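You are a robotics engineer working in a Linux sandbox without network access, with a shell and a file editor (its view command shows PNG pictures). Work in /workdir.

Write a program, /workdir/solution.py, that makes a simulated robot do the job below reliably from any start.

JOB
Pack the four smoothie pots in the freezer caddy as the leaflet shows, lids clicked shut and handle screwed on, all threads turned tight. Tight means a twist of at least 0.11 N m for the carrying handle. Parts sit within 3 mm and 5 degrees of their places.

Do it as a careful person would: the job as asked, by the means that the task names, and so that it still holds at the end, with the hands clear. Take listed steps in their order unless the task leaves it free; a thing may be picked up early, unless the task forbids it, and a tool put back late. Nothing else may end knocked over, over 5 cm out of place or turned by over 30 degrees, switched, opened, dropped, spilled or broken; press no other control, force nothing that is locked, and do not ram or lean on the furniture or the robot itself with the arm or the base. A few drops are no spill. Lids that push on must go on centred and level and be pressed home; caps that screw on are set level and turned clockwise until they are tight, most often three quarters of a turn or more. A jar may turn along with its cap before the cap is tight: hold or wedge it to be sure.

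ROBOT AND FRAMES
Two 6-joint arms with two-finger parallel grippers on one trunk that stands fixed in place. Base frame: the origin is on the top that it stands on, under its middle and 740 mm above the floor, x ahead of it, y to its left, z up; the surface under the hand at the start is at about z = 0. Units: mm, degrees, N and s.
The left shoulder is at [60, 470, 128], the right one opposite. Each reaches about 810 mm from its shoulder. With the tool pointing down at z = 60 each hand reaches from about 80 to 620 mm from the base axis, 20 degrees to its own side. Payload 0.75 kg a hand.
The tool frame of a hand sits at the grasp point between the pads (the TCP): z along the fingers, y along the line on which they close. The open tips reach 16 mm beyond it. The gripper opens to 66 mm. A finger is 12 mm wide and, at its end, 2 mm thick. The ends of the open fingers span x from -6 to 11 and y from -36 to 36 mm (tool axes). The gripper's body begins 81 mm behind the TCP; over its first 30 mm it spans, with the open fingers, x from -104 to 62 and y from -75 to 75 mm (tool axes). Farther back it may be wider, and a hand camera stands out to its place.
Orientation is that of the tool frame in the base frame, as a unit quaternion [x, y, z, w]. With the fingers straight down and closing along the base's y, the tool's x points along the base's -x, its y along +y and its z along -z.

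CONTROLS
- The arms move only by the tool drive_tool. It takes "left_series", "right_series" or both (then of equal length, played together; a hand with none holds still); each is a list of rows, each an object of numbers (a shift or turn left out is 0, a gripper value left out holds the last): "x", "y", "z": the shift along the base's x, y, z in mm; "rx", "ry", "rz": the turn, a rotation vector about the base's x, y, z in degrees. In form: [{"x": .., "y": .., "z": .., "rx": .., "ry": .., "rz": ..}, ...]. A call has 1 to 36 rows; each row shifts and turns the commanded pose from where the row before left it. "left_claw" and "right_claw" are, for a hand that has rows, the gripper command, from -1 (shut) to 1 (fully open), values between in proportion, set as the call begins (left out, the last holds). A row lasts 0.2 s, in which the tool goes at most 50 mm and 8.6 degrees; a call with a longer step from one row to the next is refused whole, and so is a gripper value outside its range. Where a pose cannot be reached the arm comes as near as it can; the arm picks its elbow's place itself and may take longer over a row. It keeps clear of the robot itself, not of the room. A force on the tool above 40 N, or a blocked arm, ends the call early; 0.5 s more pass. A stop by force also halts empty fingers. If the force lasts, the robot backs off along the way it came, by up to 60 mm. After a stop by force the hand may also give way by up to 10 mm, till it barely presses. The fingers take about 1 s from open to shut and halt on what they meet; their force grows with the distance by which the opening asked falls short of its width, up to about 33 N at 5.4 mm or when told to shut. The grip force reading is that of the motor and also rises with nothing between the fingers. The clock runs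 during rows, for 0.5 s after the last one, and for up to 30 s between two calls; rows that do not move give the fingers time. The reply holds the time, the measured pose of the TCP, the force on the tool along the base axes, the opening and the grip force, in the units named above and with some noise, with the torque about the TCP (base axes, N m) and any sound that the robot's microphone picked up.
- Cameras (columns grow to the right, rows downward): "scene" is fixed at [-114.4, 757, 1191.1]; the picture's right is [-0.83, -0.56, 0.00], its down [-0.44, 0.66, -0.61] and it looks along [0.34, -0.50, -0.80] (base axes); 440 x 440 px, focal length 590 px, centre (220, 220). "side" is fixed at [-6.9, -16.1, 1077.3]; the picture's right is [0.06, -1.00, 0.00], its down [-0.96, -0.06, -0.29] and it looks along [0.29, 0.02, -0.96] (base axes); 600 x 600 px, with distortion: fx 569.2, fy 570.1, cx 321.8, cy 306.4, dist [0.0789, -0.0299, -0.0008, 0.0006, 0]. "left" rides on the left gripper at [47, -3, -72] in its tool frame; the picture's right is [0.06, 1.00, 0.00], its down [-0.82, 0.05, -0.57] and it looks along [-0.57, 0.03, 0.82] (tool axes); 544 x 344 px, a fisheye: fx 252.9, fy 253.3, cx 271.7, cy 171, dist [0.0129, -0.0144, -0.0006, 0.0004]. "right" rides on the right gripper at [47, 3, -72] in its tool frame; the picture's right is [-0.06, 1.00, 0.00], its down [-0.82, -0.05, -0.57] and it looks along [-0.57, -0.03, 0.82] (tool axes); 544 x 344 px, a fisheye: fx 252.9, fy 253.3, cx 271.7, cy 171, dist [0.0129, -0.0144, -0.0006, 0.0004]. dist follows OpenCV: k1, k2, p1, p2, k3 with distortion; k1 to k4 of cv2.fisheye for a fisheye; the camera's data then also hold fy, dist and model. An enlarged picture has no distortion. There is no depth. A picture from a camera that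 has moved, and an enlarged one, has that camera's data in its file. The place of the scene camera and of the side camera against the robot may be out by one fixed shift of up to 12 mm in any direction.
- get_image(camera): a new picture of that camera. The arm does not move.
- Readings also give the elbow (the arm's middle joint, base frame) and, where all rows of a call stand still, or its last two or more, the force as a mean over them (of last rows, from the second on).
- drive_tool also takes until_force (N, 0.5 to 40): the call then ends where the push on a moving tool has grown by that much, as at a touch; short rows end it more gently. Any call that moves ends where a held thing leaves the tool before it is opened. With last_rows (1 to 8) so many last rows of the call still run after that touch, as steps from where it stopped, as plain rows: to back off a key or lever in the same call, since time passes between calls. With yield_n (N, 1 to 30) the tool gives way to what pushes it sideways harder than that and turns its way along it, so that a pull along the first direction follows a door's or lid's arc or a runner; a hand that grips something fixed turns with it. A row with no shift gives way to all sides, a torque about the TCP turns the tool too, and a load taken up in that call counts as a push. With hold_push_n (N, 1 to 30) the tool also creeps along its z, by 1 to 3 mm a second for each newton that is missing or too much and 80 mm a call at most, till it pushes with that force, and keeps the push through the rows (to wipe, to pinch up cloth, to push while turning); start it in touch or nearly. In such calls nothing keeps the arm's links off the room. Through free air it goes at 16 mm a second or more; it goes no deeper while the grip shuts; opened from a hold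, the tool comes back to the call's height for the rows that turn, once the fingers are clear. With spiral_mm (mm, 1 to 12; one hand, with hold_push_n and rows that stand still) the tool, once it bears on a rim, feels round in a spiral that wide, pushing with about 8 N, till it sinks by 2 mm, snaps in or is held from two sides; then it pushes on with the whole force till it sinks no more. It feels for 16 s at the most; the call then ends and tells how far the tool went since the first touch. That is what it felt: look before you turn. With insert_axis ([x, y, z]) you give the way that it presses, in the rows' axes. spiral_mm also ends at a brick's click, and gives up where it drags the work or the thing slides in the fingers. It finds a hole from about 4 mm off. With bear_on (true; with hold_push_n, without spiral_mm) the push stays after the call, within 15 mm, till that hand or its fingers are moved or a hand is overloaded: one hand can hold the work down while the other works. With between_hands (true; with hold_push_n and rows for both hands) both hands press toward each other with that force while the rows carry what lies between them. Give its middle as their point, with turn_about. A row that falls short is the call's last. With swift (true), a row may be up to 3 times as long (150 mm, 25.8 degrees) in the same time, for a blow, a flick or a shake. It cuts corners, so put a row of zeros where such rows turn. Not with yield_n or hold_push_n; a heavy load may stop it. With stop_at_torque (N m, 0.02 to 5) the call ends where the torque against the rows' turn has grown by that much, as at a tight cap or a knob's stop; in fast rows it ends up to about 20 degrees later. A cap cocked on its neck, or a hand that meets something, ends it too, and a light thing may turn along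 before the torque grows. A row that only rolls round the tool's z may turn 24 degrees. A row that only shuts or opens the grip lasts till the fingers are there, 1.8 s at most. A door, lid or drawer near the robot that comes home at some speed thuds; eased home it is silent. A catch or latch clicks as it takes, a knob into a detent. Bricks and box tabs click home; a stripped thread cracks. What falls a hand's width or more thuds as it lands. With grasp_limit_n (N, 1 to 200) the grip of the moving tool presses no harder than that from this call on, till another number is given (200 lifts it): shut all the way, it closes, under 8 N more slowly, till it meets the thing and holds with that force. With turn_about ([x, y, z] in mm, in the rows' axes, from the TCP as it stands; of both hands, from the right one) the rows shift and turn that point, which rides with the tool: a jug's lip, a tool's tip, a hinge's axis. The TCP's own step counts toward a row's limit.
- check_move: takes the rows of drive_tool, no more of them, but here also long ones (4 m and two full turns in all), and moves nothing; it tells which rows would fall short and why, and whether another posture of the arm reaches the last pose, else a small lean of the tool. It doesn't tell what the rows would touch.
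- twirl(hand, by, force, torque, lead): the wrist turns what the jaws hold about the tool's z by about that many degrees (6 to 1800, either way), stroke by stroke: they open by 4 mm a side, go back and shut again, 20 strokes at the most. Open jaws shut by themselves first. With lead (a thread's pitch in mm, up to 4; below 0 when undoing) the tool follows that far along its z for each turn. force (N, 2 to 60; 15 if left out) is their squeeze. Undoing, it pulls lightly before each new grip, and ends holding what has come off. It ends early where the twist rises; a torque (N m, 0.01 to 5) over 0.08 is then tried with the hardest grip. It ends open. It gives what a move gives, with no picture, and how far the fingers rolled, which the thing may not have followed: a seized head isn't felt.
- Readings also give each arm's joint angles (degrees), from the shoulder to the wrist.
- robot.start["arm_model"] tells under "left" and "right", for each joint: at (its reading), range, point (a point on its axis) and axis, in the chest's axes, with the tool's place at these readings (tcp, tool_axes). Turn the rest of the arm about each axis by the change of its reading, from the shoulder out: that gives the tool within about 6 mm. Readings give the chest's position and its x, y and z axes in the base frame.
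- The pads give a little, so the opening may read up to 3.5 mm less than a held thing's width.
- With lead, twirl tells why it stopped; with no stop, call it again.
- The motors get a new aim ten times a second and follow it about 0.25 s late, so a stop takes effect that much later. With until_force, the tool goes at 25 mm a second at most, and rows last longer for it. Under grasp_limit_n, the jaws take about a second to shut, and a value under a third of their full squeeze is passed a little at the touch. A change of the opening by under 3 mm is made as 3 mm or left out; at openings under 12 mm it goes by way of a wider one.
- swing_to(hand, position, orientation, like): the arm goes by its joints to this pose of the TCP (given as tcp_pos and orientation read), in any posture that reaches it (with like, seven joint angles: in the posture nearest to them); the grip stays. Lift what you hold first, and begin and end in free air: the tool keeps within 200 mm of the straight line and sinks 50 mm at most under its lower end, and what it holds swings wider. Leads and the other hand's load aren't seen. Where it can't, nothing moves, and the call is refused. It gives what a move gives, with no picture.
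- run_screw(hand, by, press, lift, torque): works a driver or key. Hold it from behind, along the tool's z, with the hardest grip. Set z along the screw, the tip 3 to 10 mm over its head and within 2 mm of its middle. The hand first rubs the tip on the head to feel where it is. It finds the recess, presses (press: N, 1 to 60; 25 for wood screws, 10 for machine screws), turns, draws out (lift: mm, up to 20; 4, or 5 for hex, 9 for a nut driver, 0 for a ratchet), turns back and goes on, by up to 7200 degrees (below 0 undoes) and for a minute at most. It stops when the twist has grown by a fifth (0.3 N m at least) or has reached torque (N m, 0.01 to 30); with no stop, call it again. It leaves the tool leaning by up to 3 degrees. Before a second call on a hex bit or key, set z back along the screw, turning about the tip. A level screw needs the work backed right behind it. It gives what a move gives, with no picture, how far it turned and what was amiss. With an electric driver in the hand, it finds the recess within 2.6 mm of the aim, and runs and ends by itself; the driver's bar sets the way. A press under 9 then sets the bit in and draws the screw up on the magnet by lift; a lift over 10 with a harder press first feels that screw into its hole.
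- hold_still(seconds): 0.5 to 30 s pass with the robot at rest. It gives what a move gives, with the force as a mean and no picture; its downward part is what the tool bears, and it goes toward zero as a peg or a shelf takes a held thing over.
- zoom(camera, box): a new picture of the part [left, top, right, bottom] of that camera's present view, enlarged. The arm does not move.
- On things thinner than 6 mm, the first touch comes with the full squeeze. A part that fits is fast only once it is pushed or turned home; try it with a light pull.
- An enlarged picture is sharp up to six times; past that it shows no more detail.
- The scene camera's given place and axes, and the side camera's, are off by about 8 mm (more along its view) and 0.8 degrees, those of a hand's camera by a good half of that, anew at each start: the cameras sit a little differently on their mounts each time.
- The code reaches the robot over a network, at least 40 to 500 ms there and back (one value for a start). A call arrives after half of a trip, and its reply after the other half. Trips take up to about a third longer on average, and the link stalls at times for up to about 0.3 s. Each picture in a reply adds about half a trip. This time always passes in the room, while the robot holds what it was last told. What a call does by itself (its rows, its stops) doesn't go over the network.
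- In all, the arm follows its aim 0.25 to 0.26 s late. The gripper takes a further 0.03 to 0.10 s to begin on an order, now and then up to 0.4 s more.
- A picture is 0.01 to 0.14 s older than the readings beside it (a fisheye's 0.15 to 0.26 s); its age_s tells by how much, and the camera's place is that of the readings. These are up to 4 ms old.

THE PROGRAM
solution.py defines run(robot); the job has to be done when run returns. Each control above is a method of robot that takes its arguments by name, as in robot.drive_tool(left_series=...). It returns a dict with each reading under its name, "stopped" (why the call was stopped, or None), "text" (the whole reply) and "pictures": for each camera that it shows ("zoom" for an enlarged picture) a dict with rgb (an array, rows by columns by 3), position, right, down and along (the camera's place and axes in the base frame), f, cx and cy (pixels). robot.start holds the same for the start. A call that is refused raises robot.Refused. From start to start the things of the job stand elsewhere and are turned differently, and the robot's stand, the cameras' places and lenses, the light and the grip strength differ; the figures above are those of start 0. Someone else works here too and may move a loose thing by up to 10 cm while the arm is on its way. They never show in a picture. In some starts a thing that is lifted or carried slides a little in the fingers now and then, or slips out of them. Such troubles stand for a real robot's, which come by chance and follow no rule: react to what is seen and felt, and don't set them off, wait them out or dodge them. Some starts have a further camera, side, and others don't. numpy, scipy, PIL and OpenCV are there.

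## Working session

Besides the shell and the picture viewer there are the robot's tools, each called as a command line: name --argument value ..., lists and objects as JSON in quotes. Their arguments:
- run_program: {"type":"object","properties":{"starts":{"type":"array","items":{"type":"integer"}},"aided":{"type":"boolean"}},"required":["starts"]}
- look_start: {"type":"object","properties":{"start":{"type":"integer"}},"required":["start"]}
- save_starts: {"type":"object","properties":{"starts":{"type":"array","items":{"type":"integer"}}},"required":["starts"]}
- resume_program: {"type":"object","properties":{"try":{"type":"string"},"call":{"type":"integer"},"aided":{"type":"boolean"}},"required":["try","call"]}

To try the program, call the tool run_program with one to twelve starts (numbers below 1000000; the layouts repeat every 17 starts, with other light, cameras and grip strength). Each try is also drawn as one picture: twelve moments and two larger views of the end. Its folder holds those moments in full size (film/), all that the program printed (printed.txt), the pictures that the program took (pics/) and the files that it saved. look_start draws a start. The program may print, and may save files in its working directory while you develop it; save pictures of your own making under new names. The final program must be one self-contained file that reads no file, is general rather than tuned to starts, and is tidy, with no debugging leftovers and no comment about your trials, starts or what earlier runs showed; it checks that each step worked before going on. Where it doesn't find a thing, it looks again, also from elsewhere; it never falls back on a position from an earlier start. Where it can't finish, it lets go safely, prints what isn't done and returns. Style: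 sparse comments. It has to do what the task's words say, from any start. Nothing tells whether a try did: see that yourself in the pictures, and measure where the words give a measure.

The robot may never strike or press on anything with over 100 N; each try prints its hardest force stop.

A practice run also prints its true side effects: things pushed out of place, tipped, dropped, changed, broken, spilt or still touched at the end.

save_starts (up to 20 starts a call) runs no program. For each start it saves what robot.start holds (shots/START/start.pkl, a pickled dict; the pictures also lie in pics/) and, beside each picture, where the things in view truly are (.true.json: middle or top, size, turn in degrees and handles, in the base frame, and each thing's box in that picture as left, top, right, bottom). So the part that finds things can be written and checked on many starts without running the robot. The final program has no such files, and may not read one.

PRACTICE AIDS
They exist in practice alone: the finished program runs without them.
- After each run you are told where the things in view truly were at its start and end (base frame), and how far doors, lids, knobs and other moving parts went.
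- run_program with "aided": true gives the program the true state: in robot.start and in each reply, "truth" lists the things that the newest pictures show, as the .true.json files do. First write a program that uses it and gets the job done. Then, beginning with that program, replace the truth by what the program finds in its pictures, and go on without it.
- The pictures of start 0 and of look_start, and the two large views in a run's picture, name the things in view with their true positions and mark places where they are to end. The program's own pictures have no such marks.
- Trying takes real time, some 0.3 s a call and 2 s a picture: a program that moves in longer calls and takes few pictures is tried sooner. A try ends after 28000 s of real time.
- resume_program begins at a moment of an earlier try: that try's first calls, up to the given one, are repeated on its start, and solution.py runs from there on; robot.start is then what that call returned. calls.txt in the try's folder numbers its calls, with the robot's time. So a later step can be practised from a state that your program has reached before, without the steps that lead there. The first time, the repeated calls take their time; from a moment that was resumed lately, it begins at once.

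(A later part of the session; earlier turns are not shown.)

```bash
cd /workdir && cat src/c_caddy.py src/d_spot.py src/e_fit.py
```

```text
# ---------------------------------------------------------------- the caddy

DECK, STUD, WELL_FLOOR, POT_BED, RIM = 36.0, 48.0, 14.0, 18.0, 76.0
WELLS = {"green": (-44, 44), "orange": (44, 44), "pink": (-44, -44), "purple": (44, -44)}
RING_HUES = {"green": (-105, 35), "orange": (-42, 14), "pink": (2, 22), "purple": (45, 22)}
RING = 33.0


def spot_caddy(view, centre, half):
    """A rough pose of the caddy from its four coloured rings, and the score of the match."""
    step = 2.0
    grid = ground(centre, half, step, DECK)
    uv = view.project(grid)
    rgb, free = sample(view.rgb, uv), sample(view.free, uv)
    tint = chroma(rgb)
    blueness = np.where((free > 0.5) & (rgb[..., 1] > 90), tint[..., 1] - tint[..., 0], -9)
    deck = blueness >= np.sort(blueness.ravel())[-2500]
    tint = tint - np.median(tint[deck], 0)
    hue, strength = np.degrees(np.arctan2(tint[..., 1], tint[..., 0])), np.clip(norm(tint) / 0.25, 0, 1)
    radius = norm(ground((0, 0), 44, step, 0))
    zones = [(radius > 27) & (radius < 34), (radius > 37) & (radius < 44)]
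    kernel = (zones[0] / zones[0].sum() - zones[1] / zones[1].sum()).astype(np.float32)
    rings = {}
    for name, (middle, spread) in RING_HUES.items():
        like = strength * np.exp(-0.5 * (wrap(hue - middle) / spread) ** 2) * free * (rgb.max(-1) > 40)
        rings[name] = cv2.filter2D(like.astype(np.float32), -1, kernel, borderType=cv2.BORDER_CONSTANT)
    wide = {name: np.sqrt(ndimage.maximum_filter(np.maximum(r, 0), 7)) for name, r in rings.items()}
    best = (-1,)
    for yaw in range(0, 360, 4):
        cells = {name: np.round(yawed(yaw)[:2, :2] @ at / step).astype(int) for name, at in WELLS.items()}
        total = cv2.blur(sum(np.roll(wide[name], -cells[name], (0, 1)) for name in WELLS), (3, 3))
        if total.max() > best[0]:
            best = (total.max(), yaw, cells, np.array(np.unravel_index(total.argmax(), total.shape)))
    score, yaw, cells, cell = best
    pose = frame(yawed(yaw), grid[tuple(cell)] * [1, 1, 0])
    seen = []
    for name in WELLS:
        low = np.clip(cell + cells[name] - 5, 0, len(grid) - 11)
        window = rings[name][low[0]:low[0] + 11, low[1]:low[1] + 11]
        seen.append(uv[tuple(low + np.unravel_index(window.argmax(), window.shape))])
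    centres = [(*at, DECK) for at in WELLS.values()]

    def misfit(v):
        return np.r_[(view.project(carry(moved(pose, v[:3], v[3:]), centres)) - seen).ravel() / 2, v[2:5] / [15, 4, 4]]

    v = least_squares(misfit, np.zeros(6), loss="soft_l1").x
    return moved(pose, v[:3], v[3:]), score / 4


def caddy_outline():
    ring = circle(1, 0, 72)
    points = [ring * RING + (*at, DECK) for at in WELLS.values()]
    outs = [-ring] * 4
    for quarter in range(4):
        points.append(block([95], np.linspace(-85, 85, 36), [DECK]) @ yawed(90 * quarter).T)
        outs.append(np.tile(yawed(90 * quarter)[:, 0], (36, 1)))
    return np.concatenate(points), np.concatenate(outs)


def fit_caddy(view, pose, reaches=(14, 8, 4, 3), stiffness=0.01, hidden=()):
    """The caddy's pose as this view shows it, how many points of its outline agree, and how many might."""
    points, outs = caddy_outline()
    image = view.rgb[..., 1:].astype(np.float32).mean(2)
    free, first = view.free.copy(), pose
    for cloud in hidden:
        cv2.fillConvexPoly(free, cv2.convexHull(np.clip(view.project(cloud), -4000, 4000).astype(np.int32)), 0)
    for reach in reaches:
        away = outs @ pose[:3, :3].T
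        uv, normals = outward(view, carry(pose, points), np.cross(pose[:3, 2], away), away)
        edge, good = find_edges(image, free, uv, normals, reach, 2.5)
        if good.sum() < 40:
            return first, 0, 0

        def misfit(v):
            trial = moved(pose, v[:3], v[3:])
            gaps = ((view.project(carry(trial, points[good])) - edge[good]) * normals[good]).sum(1)
            return np.r_[gaps, np.clip(stiffness * difference(trial, first)[2:5] * [1, 4, 4], -50, 50)]

        result = least_squares(misfit, np.zeros(6), loss="cauchy", f_scale=reach / 6)
        pose = moved(pose, result.x[:3], result.x[3:])
    return pose, (abs(result.fun[:-3]) < 0.7).sum(), (sample(free, uv[None]) > 0.99).sum()


def calibrate(sightings):
    """Fits each arm's joint offsets to views of the caddy; gives the caddy's pose.

    A sighting is (arm, joints, the caddy's pose in the camera's frame).
    """
    arms = list(dict.fromkeys(arm for arm, _, _ in sightings))
    arm, q, seen = sightings[-1]
    guess = arm.true_pose(q) @ arm.mount @ seen
    spread = np.array([0.6, 0.4, 0.4, 2, 2, 4, 0.7, 0.5, 0.7, 0.4, 0.4, 0.4])

    def misfit(v):
        caddy = frame(yawed(v[2]), (v[0], v[1], 0))
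        out = []
        for arm, w in zip(arms, v[3:].reshape(-1, 12)):
            arm.offset, arm.flange = w[:6], frame(turn(w[9:]), w[6:9] + FINGER_LINE)
            out.append(w / spread)
        for arm, q, seen in sightings:
            out.append(difference(arm.true_pose(q) @ arm.mount @ seen, caddy) / [0.5, 0.5, 0.5, 0.15, 0.15, 0.1])
        return np.concatenate(out)

    v = np.r_[guess[:2, 3], bearing(guess[:3, 0]), np.zeros(12 * len(arms))]
    v = least_squares(misfit, v, loss="soft_l1").x
    worst = abs(misfit(v)[12 * len(arms):]).reshape(-1, 6).max(1)
    return frame(yawed(v[2]), (v[0], v[1], 0)), worst


# ---------------------------------------------------------------- finding things

class Kind:
    """A kind of part: its convex pieces as clouds of points, its colour, its grip, and the tilt it rights itself from."""

    def __init__(self, name, pieces, colour=None, force=3.0, bite=6.0, rights=28, square=False):
        self.name, self.pieces, self.colour = name, pieces, colour
        self.force, self.bite, self.rights, self.square = force, bite, rights, square
        self.cloud = np.concatenate(pieces)
        self.radius, self.half = self.cloud[:, 0].max(), self.cloud[:, 2].max()


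def lathe(*rings):
    return np.concatenate([circle(radius, z) for radius, z in rings])


def drum(width, height, low, high):
    r, h = width / 2, height / 2
    return [lathe((r - low, -h), (r, low - h), (r, h - high), (r - high, h))]


def cube(width, rounding):
    corners = block(*[(-1, 1)] * 3) * (width / 2 - rounding)
    return [(corners[:, None] + rounding * unit(block(*[(-1, -0.4, 0, 0.4, 1)] * 3))).reshape(-1, 3)]


# A colour is (hue, its spread, least and most strength), against a white lid.
POT = Kind("pot", [lathe((26.5, -30.2), (26.5, 31))], force=14, bite=20, rights=20)
LID = Kind("lid", drum(59.3, 12.3, 0, 1.35), (0, 1000, 0, 0.06), force=15, bite=6)
BLOCKS = {well: Kind(name + " block", drum(40.8, 22.1, 1.4, 2.6), colour, force=6, bite=8) for well, name, colour in (
    ("green", "spinach", (-131, 12, 0.3, 2)), ("orange", "carrot", (-51, 10, 0.45, 2)),
    ("pink", "raspberry", (20, 10, 0.3, 2)), ("purple", "blueberry", (56, 12, 0.3, 2)))}
BANANA = Kind("banana", drum(27.9, 24.1, 1.4, 1.8), (-78, 18, 0.12, 0.3))
MANGO = Kind("mango", cube(21.6, 2.3), (-78, 9, 0.35, 2), bite=5, square=True)
STRAWBERRY = Kind("strawberry", [lathe((9.9, -13.5), (12.8, -10), (14.2, -6), (13.7, -2), (12, 2), (9.8, 6), (6.5, 10),
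                                       (3.6, 12.5), (1, 13.5))], (-7, 10, 0.45, 2), bite=19)
KIWI = Kind("kiwi", drum(31.8, 18.4, 0.9, 2.5), (-104, 9, 0.45, 2), bite=6.5)
FRUIT = {"green": BANANA, "orange": MANGO, "pink": STRAWBERRY, "purple": KIWI}
HANDLE = Kind("handle", [lathe((15.1, 50), (17.5, 47.5), (17.5, 30.6), (6.6, 24.4)), lathe((6.6, 24.4), (6.6, -28)),
                         lathe((6.6, -28), (9.6, -34), (9.6, -50))], (118, 18, 0.4, 2), force=20, bite=15, rights=0)
SHAFT = 13.2
DECK_TINT = np.array([-0.11, 0.06])


def likeness(kind, tone):
    middle, spread, least, most = kind.colour
    hue, strength = np.degrees(np.arctan2(tone[..., 1], tone[..., 0])), norm(tone[..., :2])
    off = np.maximum(least - strength, 0) / (0.25 * least + 1e-3) + np.maximum(strength - most, 0) / 0.05
    return np.exp(-0.5 * (wrap(hue - middle) / spread) ** 2 - 0.5 * off ** 2)


def around(image, radius, count):
    """Copies of a map, shifted to points on a circle."""
    return np.array([np.roll(image, -np.round(at[:2]).astype(int), (0, 1)) for at in circle(radius, 0, count)])


def blob_score(kind, tone, step):
    """High where a patch of this kind's size and colour stands out from all that is round it."""
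    radius = max(0.92 * kind.radius, 12)
    inner = around(tone, 0.62 * radius / step, 8)
    colour = inner.mean(0)
    spread = norm(inner - colour).mean(0)
    gaps = around(tone, (radius + 8) / step, 12) - colour
    contrast = np.sort(norm(gaps), 0)[2]
    score = likeness(kind, colour) * np.maximum(contrast - spread, 0) / (contrast + spread + 0.06)
    return score * (np.median(gaps[..., 2], 0) < -0.01) if kind is LID else score


def rim_score(view, grid, step):
    """High where the faint outline of a standing pot shows."""
    image = np.log(view.rgb[..., 2].astype(np.float32) + 20)
    directions = circle(1, 0, 28)[:, :2]

    def ring(z, radius):
        flat = cv2.GaussianBlur(sample(image, view.project(grid + UP * z)), (0, 0), 0.6)
        slope = np.stack(np.gradient(flat), -1)
        slope /= norm(slope)[..., None] + 0.008 * step
        parts = [np.roll(abs(slope @ d) - abs(slope @ (d[1], -d[0])), -np.round(d * radius / step).astype(int), (0, 1))
                 for d in directions]
        return np.mean(parts, 0)

    return np.max([ring(foot + 62, 26.8) + ring(foot + 62, 23.2) + ring(foot + 1, 26) for foot in (0, 8)], 0)


def peaks(score, grid, step, gap, count):
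    found, score = [], cv2.GaussianBlur(score.astype(np.float32), (0, 0), 2 / step)
    for _ in range(count):
        cell = np.unravel_index(score.argmax(), score.shape)
        found.append((grid[cell][:2], float(score[cell])))
        score[norm(grid - grid[cell]) < gap] = -1
    return found


def spot(kinds, views, centre, half, step=2.0, keep_out=None):
    """For each kind, the places where these views show it, best first, with their scores."""
    grid = ground(centre, half, step, 0)
    totals = {kind: np.zeros((2,) + grid.shape[:2]) for kind in kinds}
    for view in views:
        near = norm(grid[..., :2] - view.pose[:2, 3]) < 1.3 * view.pose[2, 3] + 60
        if not near.any():
            continue
        part = ndimage.find_objects(near.astype(np.uint8))[0]
        cells = grid[part]
        ray = cells - view.pose[:3, 3]
        steep = (abs(ray[..., 2]) / norm(ray)) ** 4
        inside = np.pad(np.ones(np.maximum(np.array(steep.shape) - 2, 0), np.float32), 1)
        uv, free = view.project(cells + UP * 18), view.free
        tone = cv2.GaussianBlur(sample(view.tones, uv), (0, 0), 1.6 / step)
        for kind in kinds:
            clear = sample(free, uv) * inside
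            if kind is POT:
                clear = clear * sample(free, view.project(cells + UP * 68))
            clear = cv2.blur(clear, (int((2 * kind.radius + 8) / step),) * 2, borderType=cv2.BORDER_CONSTANT)
            weight = steep * np.clip(5 * clear - 4, 0, 1)
            score = rim_score(view, cells, step) if kind is POT else blob_score(kind, tone, step)
            totals[kind][(slice(None),) + part] += [score * weight, weight]
    allowed = 1 if keep_out is None else ~keep_out(grid)
    return {kind: peaks(allowed * total / (weight + 0.1), grid, step, 1.7 * kind.radius, 7)
            for kind, (total, weight) in totals.items()}


# ---------------------------------------------------------------- measuring things

POT_INSIDE = 24.0
POT_FLOOR = 2.5


def outline(kind, pose, view):
    """Points of the part, in its own frame, that show as edges; their pixels and normals."""
    camera = inverse(view.pose) @ pose
    hulls, found = [], []
    for piece in kind.pieces:
        uv = view.pixels(carry(camera, piece))
        order = cv2.convexHull(uv.astype(np.float32), returnPoints=False)[:, 0]
        hulls.append((piece[order], uv[order]))
    for points, uv in hulls:
        sides = np.roll(uv, -1, 0) - uv
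        ends = np.r_[0, np.cumsum(norm(sides) + 1e-9)]
        marks = (np.arange(64) + 0.5) / 64 * ends[-1]
        i = np.searchsorted(ends, marks) - 1
        share = ((marks - ends[i]) / np.diff(ends)[i])[:, None]
        points = points[i] * (1 - share) + np.roll(points, -1, 0)[i] * share
        at = view.pixels(carry(camera, points))
        normals = unit(np.c_[sides[i, 1], -sides[i, 0]])
        normals *= np.sign(((at - uv.mean(0)) * normals).sum(1))[:, None]
        shown = np.ones(len(at), bool)
        for _, other in hulls:
            if other is not uv:
                border = other.astype(np.float32)
                shown &= [cv2.pointPolygonTest(border, tuple(map(float, p)), True) < -2 for p in at]
        found.append((points[shown], at[shown], normals[shown]))
    if kind is POT:
        ring = circle(1, 0, 32)
        for radius, z in ((kind.radius, kind.half), (POT_INSIDE, kind.half), (POT_INSIDE, POT_FLOOR - kind.half)):
            points, away = ring * radius + UP * z, ring @ pose[:3, :3].T
            found.append((points, *outward(view, carry(pose, points), np.cross(pose[:3, 2], away), away)))
    return [np.concatenate(part) for part in zip(*found)]


def edge_image(kind, view):
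    """The picture as this kind's edges show best in it."""
    weights = (0.5, 0.5, 2.0) if kind is POT else (1, 1, 1.2) if kind in (LID, BANANA) else (1, 1, 0.5)
    if weights not in view.weighted:
        view.weighted[weights] = cv2.GaussianBlur(view.tones * np.float32(weights), (0, 0), 0.9)
    return view.weighted[weights]


def scale_at(view, point):
    """Pixels to a millimetre."""
    return view.data["f"] / norm(point - view.pose[:3, 3])


def slide(kind, view, pose, reach):
    """Shifts the part across the line of sight, by up to reach mm, to where its outline suits best."""
    _, uv, normals = outline(kind, pose, view)
    scale, sight = scale_at(view, pose[:3, 3]), unit(pose[:3, 3] - view.pose[:3, 3])
    steps, change = slopes(edge_image(kind, view), view.free, uv, normals, 1.6 * reach * scale, max(0.9, 0.2 * scale))
    change = ndimage.gaussian_filter1d(change / (change + (0.008 if kind is POT else 0.02)), 0.8 * scale, axis=1)
    across = swing(view.pose[:3, 2], sight) @ view.pose[:3, :2]
    shifts = ground((0, 0), reach, 0.5, 0)[..., :2].reshape(-1, 2)
    in_picture = view.project(pose[:3, 3] + across.T) - view.project(pose[:3, 3])
    cells = np.clip(((shifts @ in_picture @ normals.T - steps[0]) * 2).round().astype(int), 0, len(steps) - 1)
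    suits = change[np.arange(len(uv)), cells].mean(1) - 0.02 * (norm(shifts) / reach) ** 2
    return moved(pose, across @ shifts[suits.argmax()]), suits.max()


def fit(kind, views, pose, spread=(10, 10, 10, 20, 20, 20), axes=np.eye(3), reaches=(1.6, 1.2, 0.8, 0.5), first=None):
    """The part's pose as the views show it, and the share of its outline that agrees.

    spread tells how far the pose may be from the first, in mm and degrees along and about the axes.
    """
    images, first = [edge_image(kind, view) for view in views], pose if first is None else first
    for reach in reaches:
        matches, count = [], 0
        for view, image in zip(views, images):
            points, uv, normals = outline(kind, pose, view)
            scale = scale_at(view, pose[:3, 3])
            edge, good = find_edges(image, view.free, uv, normals, max(reach * scale, 2), 0.003 if kind is POT else 0.008,
                                    max(0.9, reach * scale / 8))
            count += (sample(view.free, uv[None]) > 0.99).sum()
            matches.append((view, points[good], edge[good], normals[good] / scale))
        if sum(len(m[1]) for m in matches) < 15:
            return first, 0.0

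        def misfit(v):
            trial = moved(pose, v[:3], v[3:])
            return np.concatenate([((view.project(carry(trial, points)) - edge) * normals).sum(1)
                                   for view, points, edge, normals in matches])

        v = np.zeros(6)
        jac = np.array([misfit(0.05 * e) - misfit(v) for e in np.eye(6)]).T / 0.05
        hold = np.kron(np.eye(2), axes.T) / np.array(spread)[:, None]
        start, drift = misfit(v), hold @ difference(pose, first)
        for soft in reach * np.array([1, 0.6, 0.4, 0.3, 0.25, 0.25]):
            weight = 1 / (1 + ((start + jac @ v) / soft) ** 2) / (0.3 + 0.25 * reach) ** 2
            v = -np.linalg.solve(jac.T * weight @ jac + hold.T @ hold, jac.T * weight @ start + hold.T @ drift)
        gaps, pose = misfit(v), moved(pose, v[:3], v[3:])
    return pose, float(np.exp(-0.5 * (gaps / 0.25) ** 2).sum() / max(count, 30))


def rested(kind, rot, place, floor):
    """The pose of a part that is turned like this and touches a floor at this height."""
    return frame(rot, (*place[:2], floor - (kind.cloud @ rot[2]).min()))


def tilt_of(pose):
    return angle_between(pose[:3, 2], UP)


def agreement(kind, views, pose):
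    """The share of the outline that agrees when each view may be a little off, and the colour inside it."""
    shares = []
    for view in views:
        own, share = fit(kind, [view], pose, (0.15, 0.15, 0.15, 0.3, 0.3, 0.3), reaches=(1, 0.5))
        if kind.colour:
            inner = np.concatenate([piece.mean(0) + 0.75 * (piece - piece.mean(0)) for piece in kind.pieces])
            uv = view.project(carry(own, inner[None]))
            tone = sample(view.tones, uv)[sample(view.free, uv) > 0.99]
            share *= len(tone) and min(1.0, 4 * float(likeness(kind, np.median(tone, 0))))
        shares.append(share)
    return float(np.mean(shares))


def seeded_end(kind, views, pose):
    """1 or -1 for the end of a slice that has the ring of seeds; 0 if neither end shows."""
    facing, end, view = max(((end * pose[:3, 2] @ unit(view.pose[:3, 3] - pose[:3, 3] - end * kind.half * pose[:3, 2]), end, view)
                             for view in views for end in (1, -1)), key=lambda item: item[0])
    if facing < 0.25:
        return 0
    rings = np.array([circle(radius, end * kind.half, 180) for radius in np.arange(5.5, 9, 0.25)])
    grey = sample(view.rgb[..., 1].astype(np.float32), view.project(carry(pose, rings))).min(0)
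    specks = grey < 0.85 * ndimage.grey_closing(grey, 15, mode="wrap")
    return end if specks.mean() > 0.1 else -end


def handle_guesses(view, place, base):
    grid = ground(place, 120, 2, base + 18)
    blue = likeness(HANDLE, sample(view.tones, view.project(grid))) * sample(view.free, view.project(grid)) > 0.4
    labels, count = ndimage.label(ndimage.binary_closing(blue, iterations=2))
    if not count:
        return []
    points = grid[labels == 1 + np.bincount(labels.ravel())[1:].argmax()]
    way = np.linalg.svd(points - points.mean(0), full_matrices=False)[2][0]
    along = (points - points.mean(0)) @ way
    middle = points.mean(0) + way * (along.min() + along.max()) / 2
    return [rested(HANDLE, yawed(bearing(way) + flip) @ turn([0, tilt, 0]), middle, base + floor)
            for flip in (0, 180) for tilt, floor in ((85, 0), (85, 8), (78, 0), (72, 0), (92, 0))]


def locate(kind, views, place, floors=(0, 8)):
    """The pose of a loose part near this place, however it lies, and how well that agrees."""
    spins = range(0, 90, 15) if kind.square else (0,)
    tilts = (8, 15) if kind in (POT, LID) else (14, 25)
    upright = [rested(kind, yawed(spin), place, floor) for spin in spins for floor in floors]
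    tilted = [rested(kind, turn(yawed(way)[0] * tilt) @ yawed(spin), place, floors[0])
              for way in range(0, 360, 45) for tilt in tilts for spin in spins[::2]]
    lying = [rested(kind, yawed(way) @ turn([0, 127 if kind is STRAWBERRY else 90, 0]), place, floor)
             for way in range(0, 360 if kind is STRAWBERRY else 180, 15) for floor in floors if not kind.square]
    if kind is HANDLE:
        tilted, lying = handle_guesses(views[0], place, floors[0]), []
    results = [(0.0, upright[0])]
    for guesses in (upright, tilted, lying):
        for pose, _ in sorted((slide(kind, views[0], guess, 8) for guess in guesses), key=lambda r: -r[1])[:4]:
            pose = fit(kind, views[:1], pose, (4, 4, 3, 8, 8, 10), reaches=(4, 3, 2) if kind is HANDLE else (1.6, 1.2))[0]
            if len(views) > 1:
                pose = fit(kind, views, pose, reaches=(2.5, 1.6))[0]
            pose = fit(kind, views, pose)[0]
            lowest = carry(pose, kind.cloud)[:, 2].min()
            results.append((agreement(kind, views, pose) - 0.04 * max(abs(lowest - floors).min() - 4, 0), pose))
        if max(r[0] for r in results) > 0.8 and kind is not STRAWBERRY:
            break
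    share, pose = max(results, key=lambda r: r[0])
    return pose, share
```

```bash
cd /workdir && cat src/f_room.py src/g_setup.py src/h_find.py
```

```text
# ---------------------------------------------------------------- room to move

LEAFLET_HALF, LEAFLET_TOP, LEAFLET_SLOPE = 208.0, 275.0, 0.44
BOARD = 8.0
MIDDLE, SPAN, CELL = np.array([280.0, 0.0]), 630.0, 2.5
STAND = [(0, 0, 50, 130), (-30, 0, 45, 900)] + [(60, y, *size) for y in (-470, 470) for size in ((112, 6), (73, 80), (42, 160))]


def spot_leaflet(views):
    """The middle of the leaflet's lower edge, from where pale paper meets the wooden top."""
    rim = np.r_[block([0], np.linspace(-200, 200, 30), [0]),
                [(LEAFLET_SLOPE * z, y, z) for y in (-LEAFLET_HALF, LEAFLET_HALF) for z in range(10, 110, 12)]]
    inward = np.r_[np.tile([3, 0, 7], (30, 1)), np.tile([0, 7, 0], (9, 1)), np.tile([0, -7, 0], (9, 1))]
    places = block(np.arange(380, 600, 4), np.arange(-130, 131, 6), [0])
    total, weight = 0, 0
    for view in views:
        tone, free = view.tones, view.free
        pale = np.clip(1.5 - (tone[..., 0] - tone[..., 1]) / 0.15, 0, 1) * (view.rgb.max(2) > 90)
        inner, outer = (view.project(places[:, None] + rim + way * inward) for way in (1, -1))
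        seen = sample(free, inner) * sample(free, outer) / norm(places[:, None] + rim - view.pose[:3, 3]) ** 2
        total = total + seen * (sample(pale.astype(np.float32), inner) - sample(pale.astype(np.float32), outer))
        weight = weight + seen
    score = (total / (weight + 4e-6)).mean(1)
    return places[score.argmax()], score.max()


def bare_top(views):
    """A map of where the wooden top shows, free of the tray and the board."""
    grid = ground(MIDDLE, SPAN, CELL, 0)
    warmth = np.zeros(grid.shape[:2], np.float32)
    for view in views:
        uv = view.project(grid)
        tone = cv2.blur(sample(view.tones, uv), (2, 2))
        near = (norm(grid[..., :2] - view.pose[:2, 3]) < 1.2 * view.pose[2, 3]) & (sample(view.free, uv) > 0.99)
        warmth = np.maximum(warmth, near * np.minimum(tone[..., 0], -tone[..., 1]))
    return ndimage.binary_opening(warmth > 0.55 * np.median(warmth[warmth > 0.08]), iterations=2)


@lru_cache
def hand_points(width):
    """Points over the fingers, the gripper's body and the wrist, in the tool frame."""
    points = []
    for side in (-1, 1):
        rings = finger_points(width, side).reshape(4, 2, 2, 3)
        rings = np.concatenate([rings, rings.mean(1, keepdims=True)], 1).reshape(4, 6, 3)
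        points += [(a + t * (b - a)) for a, b in zip(rings, rings[1:]) for t in np.arange(6) / 6]
    body = block(np.linspace(-104, 62, 9), np.linspace(-75, 75, 8), [-81, -125])
    return np.concatenate(points + [body, block([-45, 45], [-45, 45], [-180, -235])])


class Thing:
    """A part: where it is, how it sits in a hand, and which well it has gone to."""

    def __init__(self, kind, place):
        self.kind, self.well = kind, None
        self.held = self.gripped = self.grip = self.origin = None
        self.assume(place)

    def assume(self, place):
        self.pose = frame(pos=(*place[:2], 20 if self.kind is HANDLE else 6 + self.kind.half))
        self.measured = False

    @property
    def at(self):
        return self.pose[:3, 3]

    @property
    def cloud(self):
        return carry(self.pose, self.kind.cloud)

    def columns(self):
        """Upright columns (x, y, radius, top) that hold the thing."""
        axis, half, radius = self.pose[:3, 2], self.kind.half, self.kind.radius * (1.3 if self.kind.square else 1)
        if self.kind is HANDLE and not self.measured:
            return [(*self.at[:2], 30, 110), (*self.at[:2], 100, 45)]
        ends = [self.at + axis * half * t for t in ((1,) if axis[2] > 0.999 else (-1, -0.5, 0, 0.5, 1))]
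        return [(*end[:2], radius, end[2] + radius * norm(axis[:2])) for end in ends]


class Room:
    """What stands where."""

    def __init__(self):
        self.caddy, self.things, self.bare = None, [], None
        self.leaflet, self.leaflet_half = np.array([435.0, 0, 0]), LEAFLET_HALF + 70

    def set_caddy(self, pose):
        pose = frame(yawed(bearing(pose[:3, 0])), pose[:3, 3] * [1, 1, 0])
        for thing in self.things:
            if thing.well:
                thing.pose = pose @ inverse(self.caddy) @ thing.pose
        self.caddy = pose

    def on_caddy(self, points, margin=0):
        return abs(carry(inverse(self.caddy), points)[..., :2]).max(-1) < 95 + margin

    def in_well(self, well):
        return [thing for thing in self.things if thing.well == well]

    def gap(self, points, but=()):
        """How far these points stay from all things; below 0 where they are in one."""
        columns = np.array(STAND + [c for thing in self.things if thing not in but for c in thing.columns()])
        beside = norm(points[:, None, :2] - columns[:, :2]) - columns[:, 2]
        gaps = [np.maximum(beside, points[:, 2:] - columns[:, 3]).min()]
        local = points - self.leaflet
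        front = (LEAFLET_SLOPE * local[:, 2] - local[:, 0]) / np.hypot(1, LEAFLET_SLOPE) - 4
        gaps.append(np.max([front, abs(local[:, 1]) - self.leaflet_half - 8, local[:, 2] - LEAFLET_TOP - 15], 0).min())
        if self.caddy is not None:
            local = carry(inverse(self.caddy), points)
            gaps.append(np.maximum(abs(local[:, :2]).max(1) - 95, local[:, 2] - DECK).min())
        return min(gaps)

    def floor(self, points):
        """The height of the top, or of the tray or board, under these points."""
        cells = np.clip(((points[:, :2] - MIDDLE + SPAN) / CELL).round().astype(int), 0, len(self.bare) - 1)
        return np.where(self.bare[cells[:, 0], cells[:, 1]], 0.0, BOARD)

    def off_limits(self, points):
        """Where no loose part is looked for."""
        x, y = points[..., 0], points[..., 1]
        out = (x < -90) | (x > 700) | (abs(y) > 640) | (np.hypot(x, y) < 55) | (np.hypot(x - 60, abs(y) - 470) < 100)
        return out | (x > self.leaflet[0] - 8) & (abs(y - self.leaflet[1]) < self.leaflet_half + 5)

    def clearings(self, but):
        """Places on the bare top with room round them for setting a part down."""
        places = block(np.arange(70, 561, 35), np.arange(-490, 491, 35), [0])
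        return [place for place in places[~self.off_limits(places)]
                if not self.floor(place + np.r_[circle(40, 0, 16), circle(20, 0, 8)]).any()
                and self.gap(place[None], [but]) > 55]


# ---------------------------------------------------------------- getting ready

class Setup:
    """Moves the arms clear of things and calibrates them on the caddy."""

    def __init__(self, robot):
        self.robot, self.room = robot, Room()
        self.arms = [Arm(robot, side) for side in ("left", "right")]
        self.active = None

    def nearest(self, point):
        return min(self.arms, key=lambda arm: norm(point[:2] - arm.shoulder[:2]))

    def leaned(self, arm, pose, pivot, most=24):
        """The pose, leaned outward about the pivot as far as the arm's reach demands."""
        axis = np.cross(unit((pivot - arm.shoulder) * [1, 1, 0]), UP)
        for lean in range(0, most + 1, 2):
            trial = frame(turn(axis * lean), pivot) @ frame(pos=-pivot) @ pose
            if arm.solve(trial) is not None:
                return trial
        return None

    def raised(self, arm, pose, height, inward=0):
        """The pose at this height or above, leaned and drawn in or out till it can be reached."""
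        out = unit((pose[:3, 3] - arm.shoulder) * [1, 1, 0])
        pivot = [0, 0, TIP] if arm.load is None else carry(arm.load.held, [0, 0, -arm.load.kind.half])
        for shift in (0, -15, 15, -30, 30, -50, 50, -80, 80):
            trial = moved(pose, UP * max(height - pose[2, 3], 0) + (shift - inward) * out)
            trial = self.leaned(arm, trial, carry(trial, pivot), 14)
            if trial is not None:
                return trial
        raise Trouble("a pose is out of the %s arm's reach" % arm.side)

    def rise(self, arm, by, speed=15.0, claw=None):
        arm.go(self.raised(arm, arm.pose, arm.pose[2, 3] + by), speed, claw)

    def way(self, arm, goal, claw):
        """Poses that lead up as far as is needed, across, and down to the goal; None if there is no free way."""
        load, now = arm.load, arm.pose
        cloud = hand_points(round(max(arm.width, claw or 0)))
        if load is not None:
            cloud = np.r_[cloud, carry(load.held, load.kind.cloud[::4])]
        lowest = 30 if load is not None or norm((goal - now)[:2, 3]) < 70 else 85
        for inward, height in product((0, 50, 120), np.arange(min(now[2, 3], goal[2, 3]), 340, 15)):
            stops = [self.raised(arm, pose, height) if pose[2, 3] < height - 8 else pose for pose in (now, goal)]
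            if inward:
                stops[1:1] = [self.raised(arm, pose, height, inward) for pose in stops]
            joints = [arm.q if pose is now else arm.solve(pose) for pose in stops]
            clouds = (carry(arm.true_pose(q), cloud) for leg in zip(joints, joints[1:]) for q in arm.route(*leg, 20))
            if all(self.room.gap(points, [load]) > 11 and points[:, 2].min() > lowest for points in clouds):
                return [pose for pose in stops if pose is not now and pose is not goal]
        return None

    def travel(self, arm, goal, claw=None):
        if self.active not in (None, arm):
            self.park(self.active)
        self.active = arm
        stops = None if arm.solve(goal) is None else self.way(arm, goal, claw)
        if stops is None:
            raise Trouble("there is no free way for the %s arm" % arm.side)
        for pose in stops + [goal]:
            rise = pose[2, 3] - arm.pose[2, 3]
            across = norm((pose - arm.pose)[:2, 3]) > 0.5 * abs(rise)
            arm.go(pose, 35 if across else 25 if rise > 0 else 18, claw if across or pose is goal else None, 2 * (pose is goal))

    def park(self, arm):
        self.active = None
        self.travel(arm, arm.posed([250, arm.sign * 370, 230]))
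        self.active = None

    def face(self, arm, point, distance, slant=0.0, yaw=0.0):
        """Brings the camera to where the point shows well, as near to this slant and yaw as may be."""
        tries = [(abs(more) + 0.3 * abs(aside) + 0.2 * back, slant + more, yaw + aside, distance + back)
                 for more in range(-32, 49, 8) for aside in (0, -30, 30, -60, 60) for back in (0, 40, 80)]
        for _, slant, yaw, distance in sorted(tries):
            pose = arm.posed(point, yaw, slant - 18)
            ray = pose[:3, :3] @ turn([0, -18, 0]) @ UP
            pose[:3, 3] = point - ray * distance - pose[:3, :3] @ arm.mount[:3, 3]
            points = carry(pose, hand_points(OPEN))
            if points[:, 2].min() > 45 and self.room.gap(points) > 18 and arm.solve(pose) is not None:
                self.travel(arm, pose, OPEN)
                return True
        return False

    def find_caddy(self):
        for arm in self.arms:
            for x, y in ((230, 150), (150, 190), (320, 170)):
                self.travel(arm, arm.posed([x, arm.sign * y, 230], 0, 15), OPEN)
                pose, score = spot_caddy(arm.look(), (300, 0), 280)
                log("caddy spotted", round(score, 2), pose[:3, 3])  #dev
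                if score > 0.25:
                    return self.room.set_caddy(pose)
        raise Trouble("the caddy was not found")

    def calibrate(self):
        for arm in self.arms:
            self.park(arm)
        self.find_caddy()
        sightings = []
        for arm in self.arms:
            centre, views, tints = self.room.caddy[:3, 3] + UP * DECK, [], []
            for yaw, slant, distance in ((0, 32, 250), (45, 22, 230), (-45, 22, 230),
                                         (0, 12, 210), (25, 42, 290), (-25, 42, 290)):
                if self.face(arm, centre, distance, slant, yaw):
                    views.append(arm.look(box=[140, 0, 404, 264]))
            arm.find_fingertips(views)
            for view in map(arm.placed, views):
                pose, count, _ = fit_caddy(view, spot_caddy(view, centre, 170)[0])
                if count > 80:
                    sightings.append((arm, view.q, inverse(view.pose) @ pose))
                    tints.append(chroma(sample(view.rgb, view.project(carry(pose, circle(18, DECK, 16)[None])))[0]))
            if len(tints) < 3:
                raise Trouble("the %s hand's camera does not show the caddy well" % arm.side)
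            arm.cast = np.median(np.concatenate(tints), 0) - DECK_TINT
        caddy, worst = calibrate(sightings)
        log("calibrated", worst, caddy[:3, 3])  #dev
        if np.sort(worst)[-2] > 8:
            raise Trouble("the caddy moved while it was measured")
        self.room.set_caddy(caddy)

    def see_caddy(self, view, reaches=(10, 6, 4, 3)):
        """Brings the caddy's pose up to date from a view; gives its pose in that view, or None."""
        hidden = [thing.cloud for thing in self.room.things if thing.kind is not POT and (thing.well or thing.held is not None)]
        caddy, count, possible = fit_caddy(view, self.room.caddy, reaches, 0.3, hidden)
        log("  caddy", count, possible, difference(caddy, self.room.caddy))  #dev
        if count < max(45, 0.35 * possible):
            return None
        self.room.set_caddy(caddy)
        return caddy

    def check_caddy(self, arm):
        for lost in (False, True):
            if lost:
                self.find_caddy()
            self.face(arm, self.room.caddy[:3, 3] + UP * DECK, 260, 25)
            if self.see_caddy(arm.look(box=[140, 0, 404, 264]), (25, 14, 8, 4, 3)) is not None:
                return
        raise Trouble("the caddy was not found")


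class Finder(Setup):
    """Finds the loose parts and measures how they lie."""

    def wide_views(self, arm, points):
        return [arm.look() for point in points if self.face(arm, point, 290)]

    def survey(self):
        stations = ((190, 0), (190, -50), (190, -100), (340, -95), (340, -65),
                    (480, -55), (480, -30), (340, -35), (340, -5), (480, -5))
        return [view for arm in self.arms[::-1] for view in self.wide_views(
            arm, [arm.shoulder * [1, 1, 0] + yawed(arm.sign * way) @ [reach, 0, 0] for reach, way in stations])]

    def taken(self, points, kind, but=None):
        """Where no new part of this kind can be."""
        out = self.room.off_limits(points) | self.room.on_caddy(points, 7)
        for other in self.room.things:
            if other is not but and (other.kind is kind or kind is POT):
                out |= norm(points[..., :2] - other.at[:2]) < other.kind.radius + 20
        return out

    def take_stock(self):
        room, views = self.room, self.survey()
        room.leaflet, room.leaflet_half, room.bare = spot_leaflet(views)[0], LEAFLET_HALF, bare_top(views)
        found = spot([HANDLE, LID, *BLOCKS.values(), *FRUIT.values()], views, MIDDLE, SPAN, 3.0, lambda at: self.taken(at, None))
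        room.things = [Thing(kind, place) for kind, places in found.items() for place, _ in places[:4 if kind is LID else 1]]
        places = spot([POT], views, MIDDLE, SPAN, 2.0, lambda at: self.taken(at, POT))[POT]
        room.things += [Thing(POT, place) for place, _ in places[:4]]
        log("stock", [(t.kind.name, t.at[:2].round()) for t in room.things], [round(s, 2) for _, s in places])  #dev
        spare = [place for place, _ in places[4:]]
        for thing in room.things[:1] + room.things[-4:]:
            while not self.inspect(thing, brief=True):
                if thing.kind is not POT or not spare:
                    self.search(thing)
                    break
                thing.assume(spare.pop(0))

    def look_at(self, arm, thing, margin=16.0):
        bounds = thing.kind.cloud[::4] + margin * unit(thing.kind.cloud[::4])
        if not thing.measured:
            bounds = circle(thing.kind.radius + margin + (85 if thing.kind is HANDLE else 12), 0, 12)
        return arm.look(carry(thing.pose, bounds))

    def inspect(self, thing, brief=False):
        """Measures a loose part from two sides; tells whether it is there."""
        views, kind, arm = [], thing.kind, self.nearest(thing.at)
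        floors = (DECK, WELL_FLOOR, RIM - 6) if self.room.on_caddy(thing.at) else (0, BOARD)
        for distance, slant, yaw in ((200, 22, -35), (150, 36, 35))[:1 if brief else 2]:
            if not self.face(arm, thing.at, distance + 70 * (kind is HANDLE), slant, yaw):
                continue
            views.append(self.look_at(arm, thing, 40 if kind is HANDLE else 18))
            pose, share = locate(kind, views, thing.at, floors)
            log("  inspect", kind.name, round(share, 2), pose[:3, 3], "tilt", round(tilt_of(pose), 1), view=(kind, pose, views[-1]))  #dev
            if share < (0.3 if kind is HANDLE else 0.5):
                return False
            thing.pose, thing.measured = pose, True
        if views and tilt_of(thing.pose) < (9 if kind in (MANGO, STRAWBERRY) else 4):
            level = frame(swing(thing.pose[:3, 2], UP) @ thing.pose[:3, :3], thing.at)
            thing.pose = fit(kind, views, level, (5, 5, 5, 0.01, 0.01, 10))[0]
        if views and kind in (BANANA, KIWI) and tilt_of(thing.pose) > 60:
            self.find_top(arm, thing, views)
        return bool(views)

    def find_top(self, arm, thing, views):
        """Turns a lying slice's frame so that its z points out of the seeded end."""
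        for yaw in (0, -80, 80):
            if seeded_end(thing.kind, views, thing.pose):
                break
            if self.face(arm, thing.at, 160, 45, yaw):
                views.append(self.look_at(arm, thing))
        if seeded_end(thing.kind, views, thing.pose) < 0:
            thing.pose = thing.pose @ frame(turn([180, 0, 0]))

    def search(self, thing):
        """Looks for a part round the place where it was, then over the whole top."""
        kind, last = thing.kind, thing.at * [1, 1, 0]
        arm = self.nearest(last)
        out = unit((last - arm.shoulder) * [1, 1, 0])
        for far in (False, True):
            views = self.survey() if far else self.wide_views(arm, [last + yawed(way) @ out * 70 for way in (60, 180, 300)])
            centre, half = (MIDDLE, SPAN) if far else (last, 200)
            places = spot([kind], views, centre, half, 2.0, lambda at: self.taken(at, kind, thing))[kind]
            log("search", kind.name, far, [(p.round(), round(s, 2)) for p, s in places[:4]])  #dev
            for place, _ in places[:3]:
                thing.assume(place)
                if self.inspect(thing):
                    return
        thing.assume(last)
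        raise Trouble("the %s was not found" % kind.name)
```

```bash
cd /workdir && cat src/i_hands.py
```

```text
# ---------------------------------------------------------------- handling parts

PINCH = np.array([0.0, 0.0, 13.0])


class Grip:
    """Fingers that pinch a part across its axis and lean from it by so many degrees."""

    def __init__(self, arm, kind, lean):
        self.arm, self.lean = arm, lean
        self.width, height, pinch = 2 * kind.radius, kind.half - kind.bite, PINCH
        if kind is HANDLE and lean:
            self.width, height = SHAFT, -12.0
        elif kind is HANDLE:
            pinch = carry(inverse(arm.flange), PINCH) * [1, 0, 1]
        self.opening = min(OPEN, self.width + 15)
        rot = turn([0, -lean, 0]) @ DOWN
        self.held = inverse(frame(rot, UP * height - rot @ pinch))


def spins(arm, kind, pose):
    """The poses that a part might as well have as this one."""
    if kind.square:
        return [pose @ frame(yawed(spin)) for spin in range(0, 360, 90)]
    tilt = tilt_of(pose)
    rot = yawed(bearing(pose[:3, 2]) if tilt > 1 else arm.azimuth(pose[:3, 3])) @ turn([0, tilt, 0])
    return [frame(rot @ yawed(spin), pose[:3, 3]) for spin in range(0, 360, 15 if tilt > 1 else 20)]


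def least(options):
    return min(options, key=lambda option: option[0], default=(np.inf, None))


class Hands(Finder):
    """Plans grips, and picks up, carries and sets down single parts."""

    def strain(self, grip, pose, but, resting):
        """How awkward or tight it is to hold a part at this pose; infinite where it can't be done."""
        arm, tool = grip.arm, pose @ inverse(grip.held)
        if tool[2, 2] > -0.4 or norm(carry(tool, WRIST) + UP * 12 - arm.shoulder) > 598:
            return np.inf
        points = carry(tool, hand_points(round(grip.opening)))
        above = points[:, 2] - np.maximum(self.room.floor(points), resting)
        gap = min(self.room.gap(points, but), above[hand_points(round(grip.opening))[:, 2] < -60].min())
        q = arm.solve(tool) if gap > 2 and above.min() > -5.5 else None
        if q is None:
            return np.inf
        return (max(14 - gap, 0) / 4 + max(1.5 - above.min(), 0) + max(65 - q[2], 0) ** 2 / 400 + max(q[2] - 150, 0) / 15
                + max(35 - q[4], 0) / 15 + abs(q[3]) / 100 + abs(q[5]) / 250)

    def best(self, grip, poses, but, resting=0.0):
        return least((self.strain(grip, pose, but, resting), pose) for pose in poses)

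    def pick_strain(self, grip, thing, pose):
        return self.best(grip, spins(grip.arm, thing.kind, pose), [thing], carry(pose, thing.kind.cloud)[:, 2].min() - 1)

    def finishes(self, thing, target, well):
        """The grips with which a part can be brought to the target, as (strain, grip, its pose there)."""
        kind, options = thing.kind, []
        for arm in self.arms:
            for lean in (0,) if kind is HANDLE else range(-24, 49, 8):
                grip, poses = Grip(arm, kind, lean), spins(arm, kind, self.room.caddy @ target)
                if kind is HANDLE:
                    strain = norm(self.room.caddy[:2, 3] - arm.shoulder[:2]) / 20 - 25
                    options += [(strain, grip, poses[0])] * int(strain < 4)
                    continue
                strain, pose = self.best(grip, poses, [thing] + self.room.in_well(well))
                options += [(strain + abs(lean) / 12, grip, pose)] * int(strain < np.inf)
        return sorted(options, key=lambda option: option[0])

    def plan_relay(self, thing, finishes):
        """The best way to stand a part on the bare top so that one of these grips can take it from there."""
        kind, starts = thing.kind, []
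        leans = [lean for lean in range(-88, 89, 8) if kind is not HANDLE or not 0 < abs(lean) < 44]
        for grip in (Grip(arm, kind, lean) for arm in self.arms for lean in leans):
            strain, pose = self.pick_strain(grip, thing, thing.pose)
            starts += [(strain + abs(grip.lean) / 20, grip, pose)] * int(strain < np.inf)
        starts.sort(key=lambda option: option[0])
        best, places = (np.inf,), self.room.clearings(thing)
        for last, final, _ in finishes[:1] + [f for f in finishes if f[1].arm is not finishes[0][1].arm][:1]:
            for first, grip, pose in starts[:6]:
                def remoteness(place):
                    return sum(abs(norm(place[:2] - g.arm.shoulder[:2]) - 400) for g in (grip, final)) + 0.2 * norm(place - thing.at)

                for place in sorted(places, key=remoteness)[:24:2]:
                    if first + last > best[0] - 1.5:
                        break
                    strain = first + last + self.pick_strain(final, thing, rested(kind, np.eye(3), place, 0))[0]
                    for tip in sorted({0, kind.rights // 2, kind.rights}):
                        if strain + tip / 7 < best[0] and abs(grip.lean) - tip < 62:
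                            tipped = turn([0, np.sign(grip.lean) * tip, 0])
                            poses = [rested(kind, yawed(grip.arm.azimuth(place) + way) @ tipped, place, 0) for way in range(0, 360, 30)]
                            more, down = self.best(grip, poses, [thing])
                            best = least([best, (strain + tip / 7 + more, grip, pose, down)])
        return best

    def fetch(self, thing, target, well=None):
        """Gets a part into a hand that can bring it to the target; gives the arm and the target, turned to suit."""
        for relays in range(4):
            if not self.inspect(thing):
                self.search(thing)
            finishes = self.finishes(thing, target, well)
            if not finishes:
                raise Trouble("no hand can reach the place for the %s" % thing.kind.name)
            direct = (np.inf,)
            for last, grip, end in finishes:
                if last < direct[0]:
                    first, pose = self.pick_strain(grip, thing, thing.pose)
                    direct = least([direct, (first + last, grip, pose, end)])
            penalty = 5 + 10 * relays
            relay = self.plan_relay(thing, finishes) if direct[0] > finishes[0][0] + penalty else (np.inf,)
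            log("plan", thing.kind.name, "direct", direct[0], len(direct) > 1 and direct[1] and (direct[1].arm.side, direct[1].lean), "relay", relay[0], len(relay) > 1 and relay[1] and (relay[1].arm.side, relay[1].lean, relay[3][:3, 3], tilt_of(relay[3])))  #dev
            if direct[0] < relay[0] + penalty:
                _, grip, pose, end = direct
                self.pick(grip, thing, pose)
                return grip.arm, inverse(self.room.caddy) @ end
            if relay[0] == np.inf:
                break
            _, grip, pose, down = relay
            self.pick(grip, thing, pose)
            self.set_down(grip.arm, down)
            thing.pose = rested(thing.kind, swing(down[:3, 2], UP) @ down[:3, :3], down[:3, 3], 0)
        raise Trouble("the %s can't be gripped where it lies" % thing.kind.name)

    def pick(self, grip, thing, pose):
        arm, kind, thing.pose = grip.arm, thing.kind, pose
        tool = pose @ inverse(grip.held)
        clear = min(thing.cloud[:, 2].max() - carry(tool, PINCH)[2], 26) + 8
        self.travel(arm, self.raised(arm, tool, tool[2, 3] + clear + 18), grip.opening)
        view = self.look_at(arm, thing, 12)
        pose, share = fit(kind, [view], slide(kind, view, pose, 4)[0], (2, 2, 1, 0.3, 0.3, 2), first=pose)
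        log("  above", round(share, 2), difference(pose, thing.pose), view=(kind, pose, view))  #dev
        if share < (0.25 if kind is HANDLE else 0.4):
            raise Trouble("the %s is no longer where it was" % kind.name)
        thing.pose = thing.origin = pose
        tool = pose @ inverse(grip.held)
        arm.settle(self.raised(arm, tool, tool[2, 3] + clear), 1.5, 3, 4)
        arm.go(moved(tool, UP * 2), 8)
        miss = arm.settle(tool, 0.9, 1.0, 6)
        if abs(miss[2]) > 4 or norm(miss[:2]) > 3:
            raise Trouble("the fingers do not get round the %s" % kind.name)
        arm.jaws(0, grasp_limit_n=kind.force)
        log("  gripped", miss, "w", arm.width, arm.q)  #dev
        if abs(arm.width + 2 - grip.width) > 5:
            raise Trouble("the %s is not between the fingers" % kind.name)
        held = inverse(arm.pose) @ pose
        arm.load, thing.grip = thing, grip
        thing.held = thing.gripped = frame(grip.held[:3, :3], held[:3, 3] * [1, 0, 1])
        self.rise(arm, 30)

    def in_hand(self, arm, view):
        """Measures how the load sits in the fingers, and whether it has slid in them."""
        thing, tool = arm.load, view.tool
        kind, first = thing.kind, tool @ thing.gripped
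        swings = kind in (POT, LID, HANDLE)
        axes = tool[:3, :3] @ swing(UP, thing.gripped[:3, 3] - arm.mount[:3, 3])
        loose = (1, 0.3, 0.6, 1, 3, 1) if swings else (1, 0.3, 0.15 if kind is STRAWBERRY else 0.3, 0.3, 0.3, 1)
        pose, share = fit(kind, [view], first, loose, axes)
        if share < 0.4 or norm((pose - first)[:3, 3]) > 1.5:
            pinch = carry(tool, PINCH)
            slid = [moved(frame(turn(tool[:3, 1] * pivot), pinch) @ frame(pos=-pinch) @ first, tool[:3, 0] * aside - UP * down)
                    for pivot in ((-12, -6, 0, 6, 12) if swings else (0,)) for aside in (-3, 0, 3) for down in (0, 2, 4, 6, 9)]
            for guess in sorted(slid, key=lambda guess: -slide(kind, view, guess, 1)[1])[:4]:
                other, better = fit(kind, [view], guess, loose, axes)
                if better > share + 0.1:
                    pose, share, thing.gripped = other, better, inverse(tool) @ other
                    log("  SLID", difference(pose, first))  #dev
        log("  in hand", round(share, 2), difference(inverse(tool) @ pose, thing.gripped), view=(kind, pose, view))  #dev
        if share < 0.3:
            raise Trouble("the %s does not sit right in the fingers" % kind.name)
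        thing.pose, thing.held = pose, inverse(tool) @ pose

    def let_go(self, arm, width):
        """Opens the fingers to this width and draws the hand up."""
        thing, arm.load = arm.load, None
        thing.pose, thing.held = arm.pose @ thing.held, None
        arm.jaws(min(width, OPEN))
        self.rise(arm, 14, 6)
        self.rise(arm, 25)

    def set_down(self, arm, pose):
        thing = arm.load
        tool = pose @ inverse(thing.held)
        self.travel(arm, self.raised(arm, tool, tool[2, 3] + 25))
        self.in_hand(arm, arm.look(box=[112, 0, 432, 320]))
        tool = pose @ inverse(thing.held)
        arm.go(moved(tool, UP * 4), 8)
        miss = arm.settle(tool, 2.5, 1.0, 5)
        log("  set down", miss, arm.q)  #dev
        self.let_go(arm, 2 * thing.kind.radius + (20 if thing.kind is HANDLE else 12))
```

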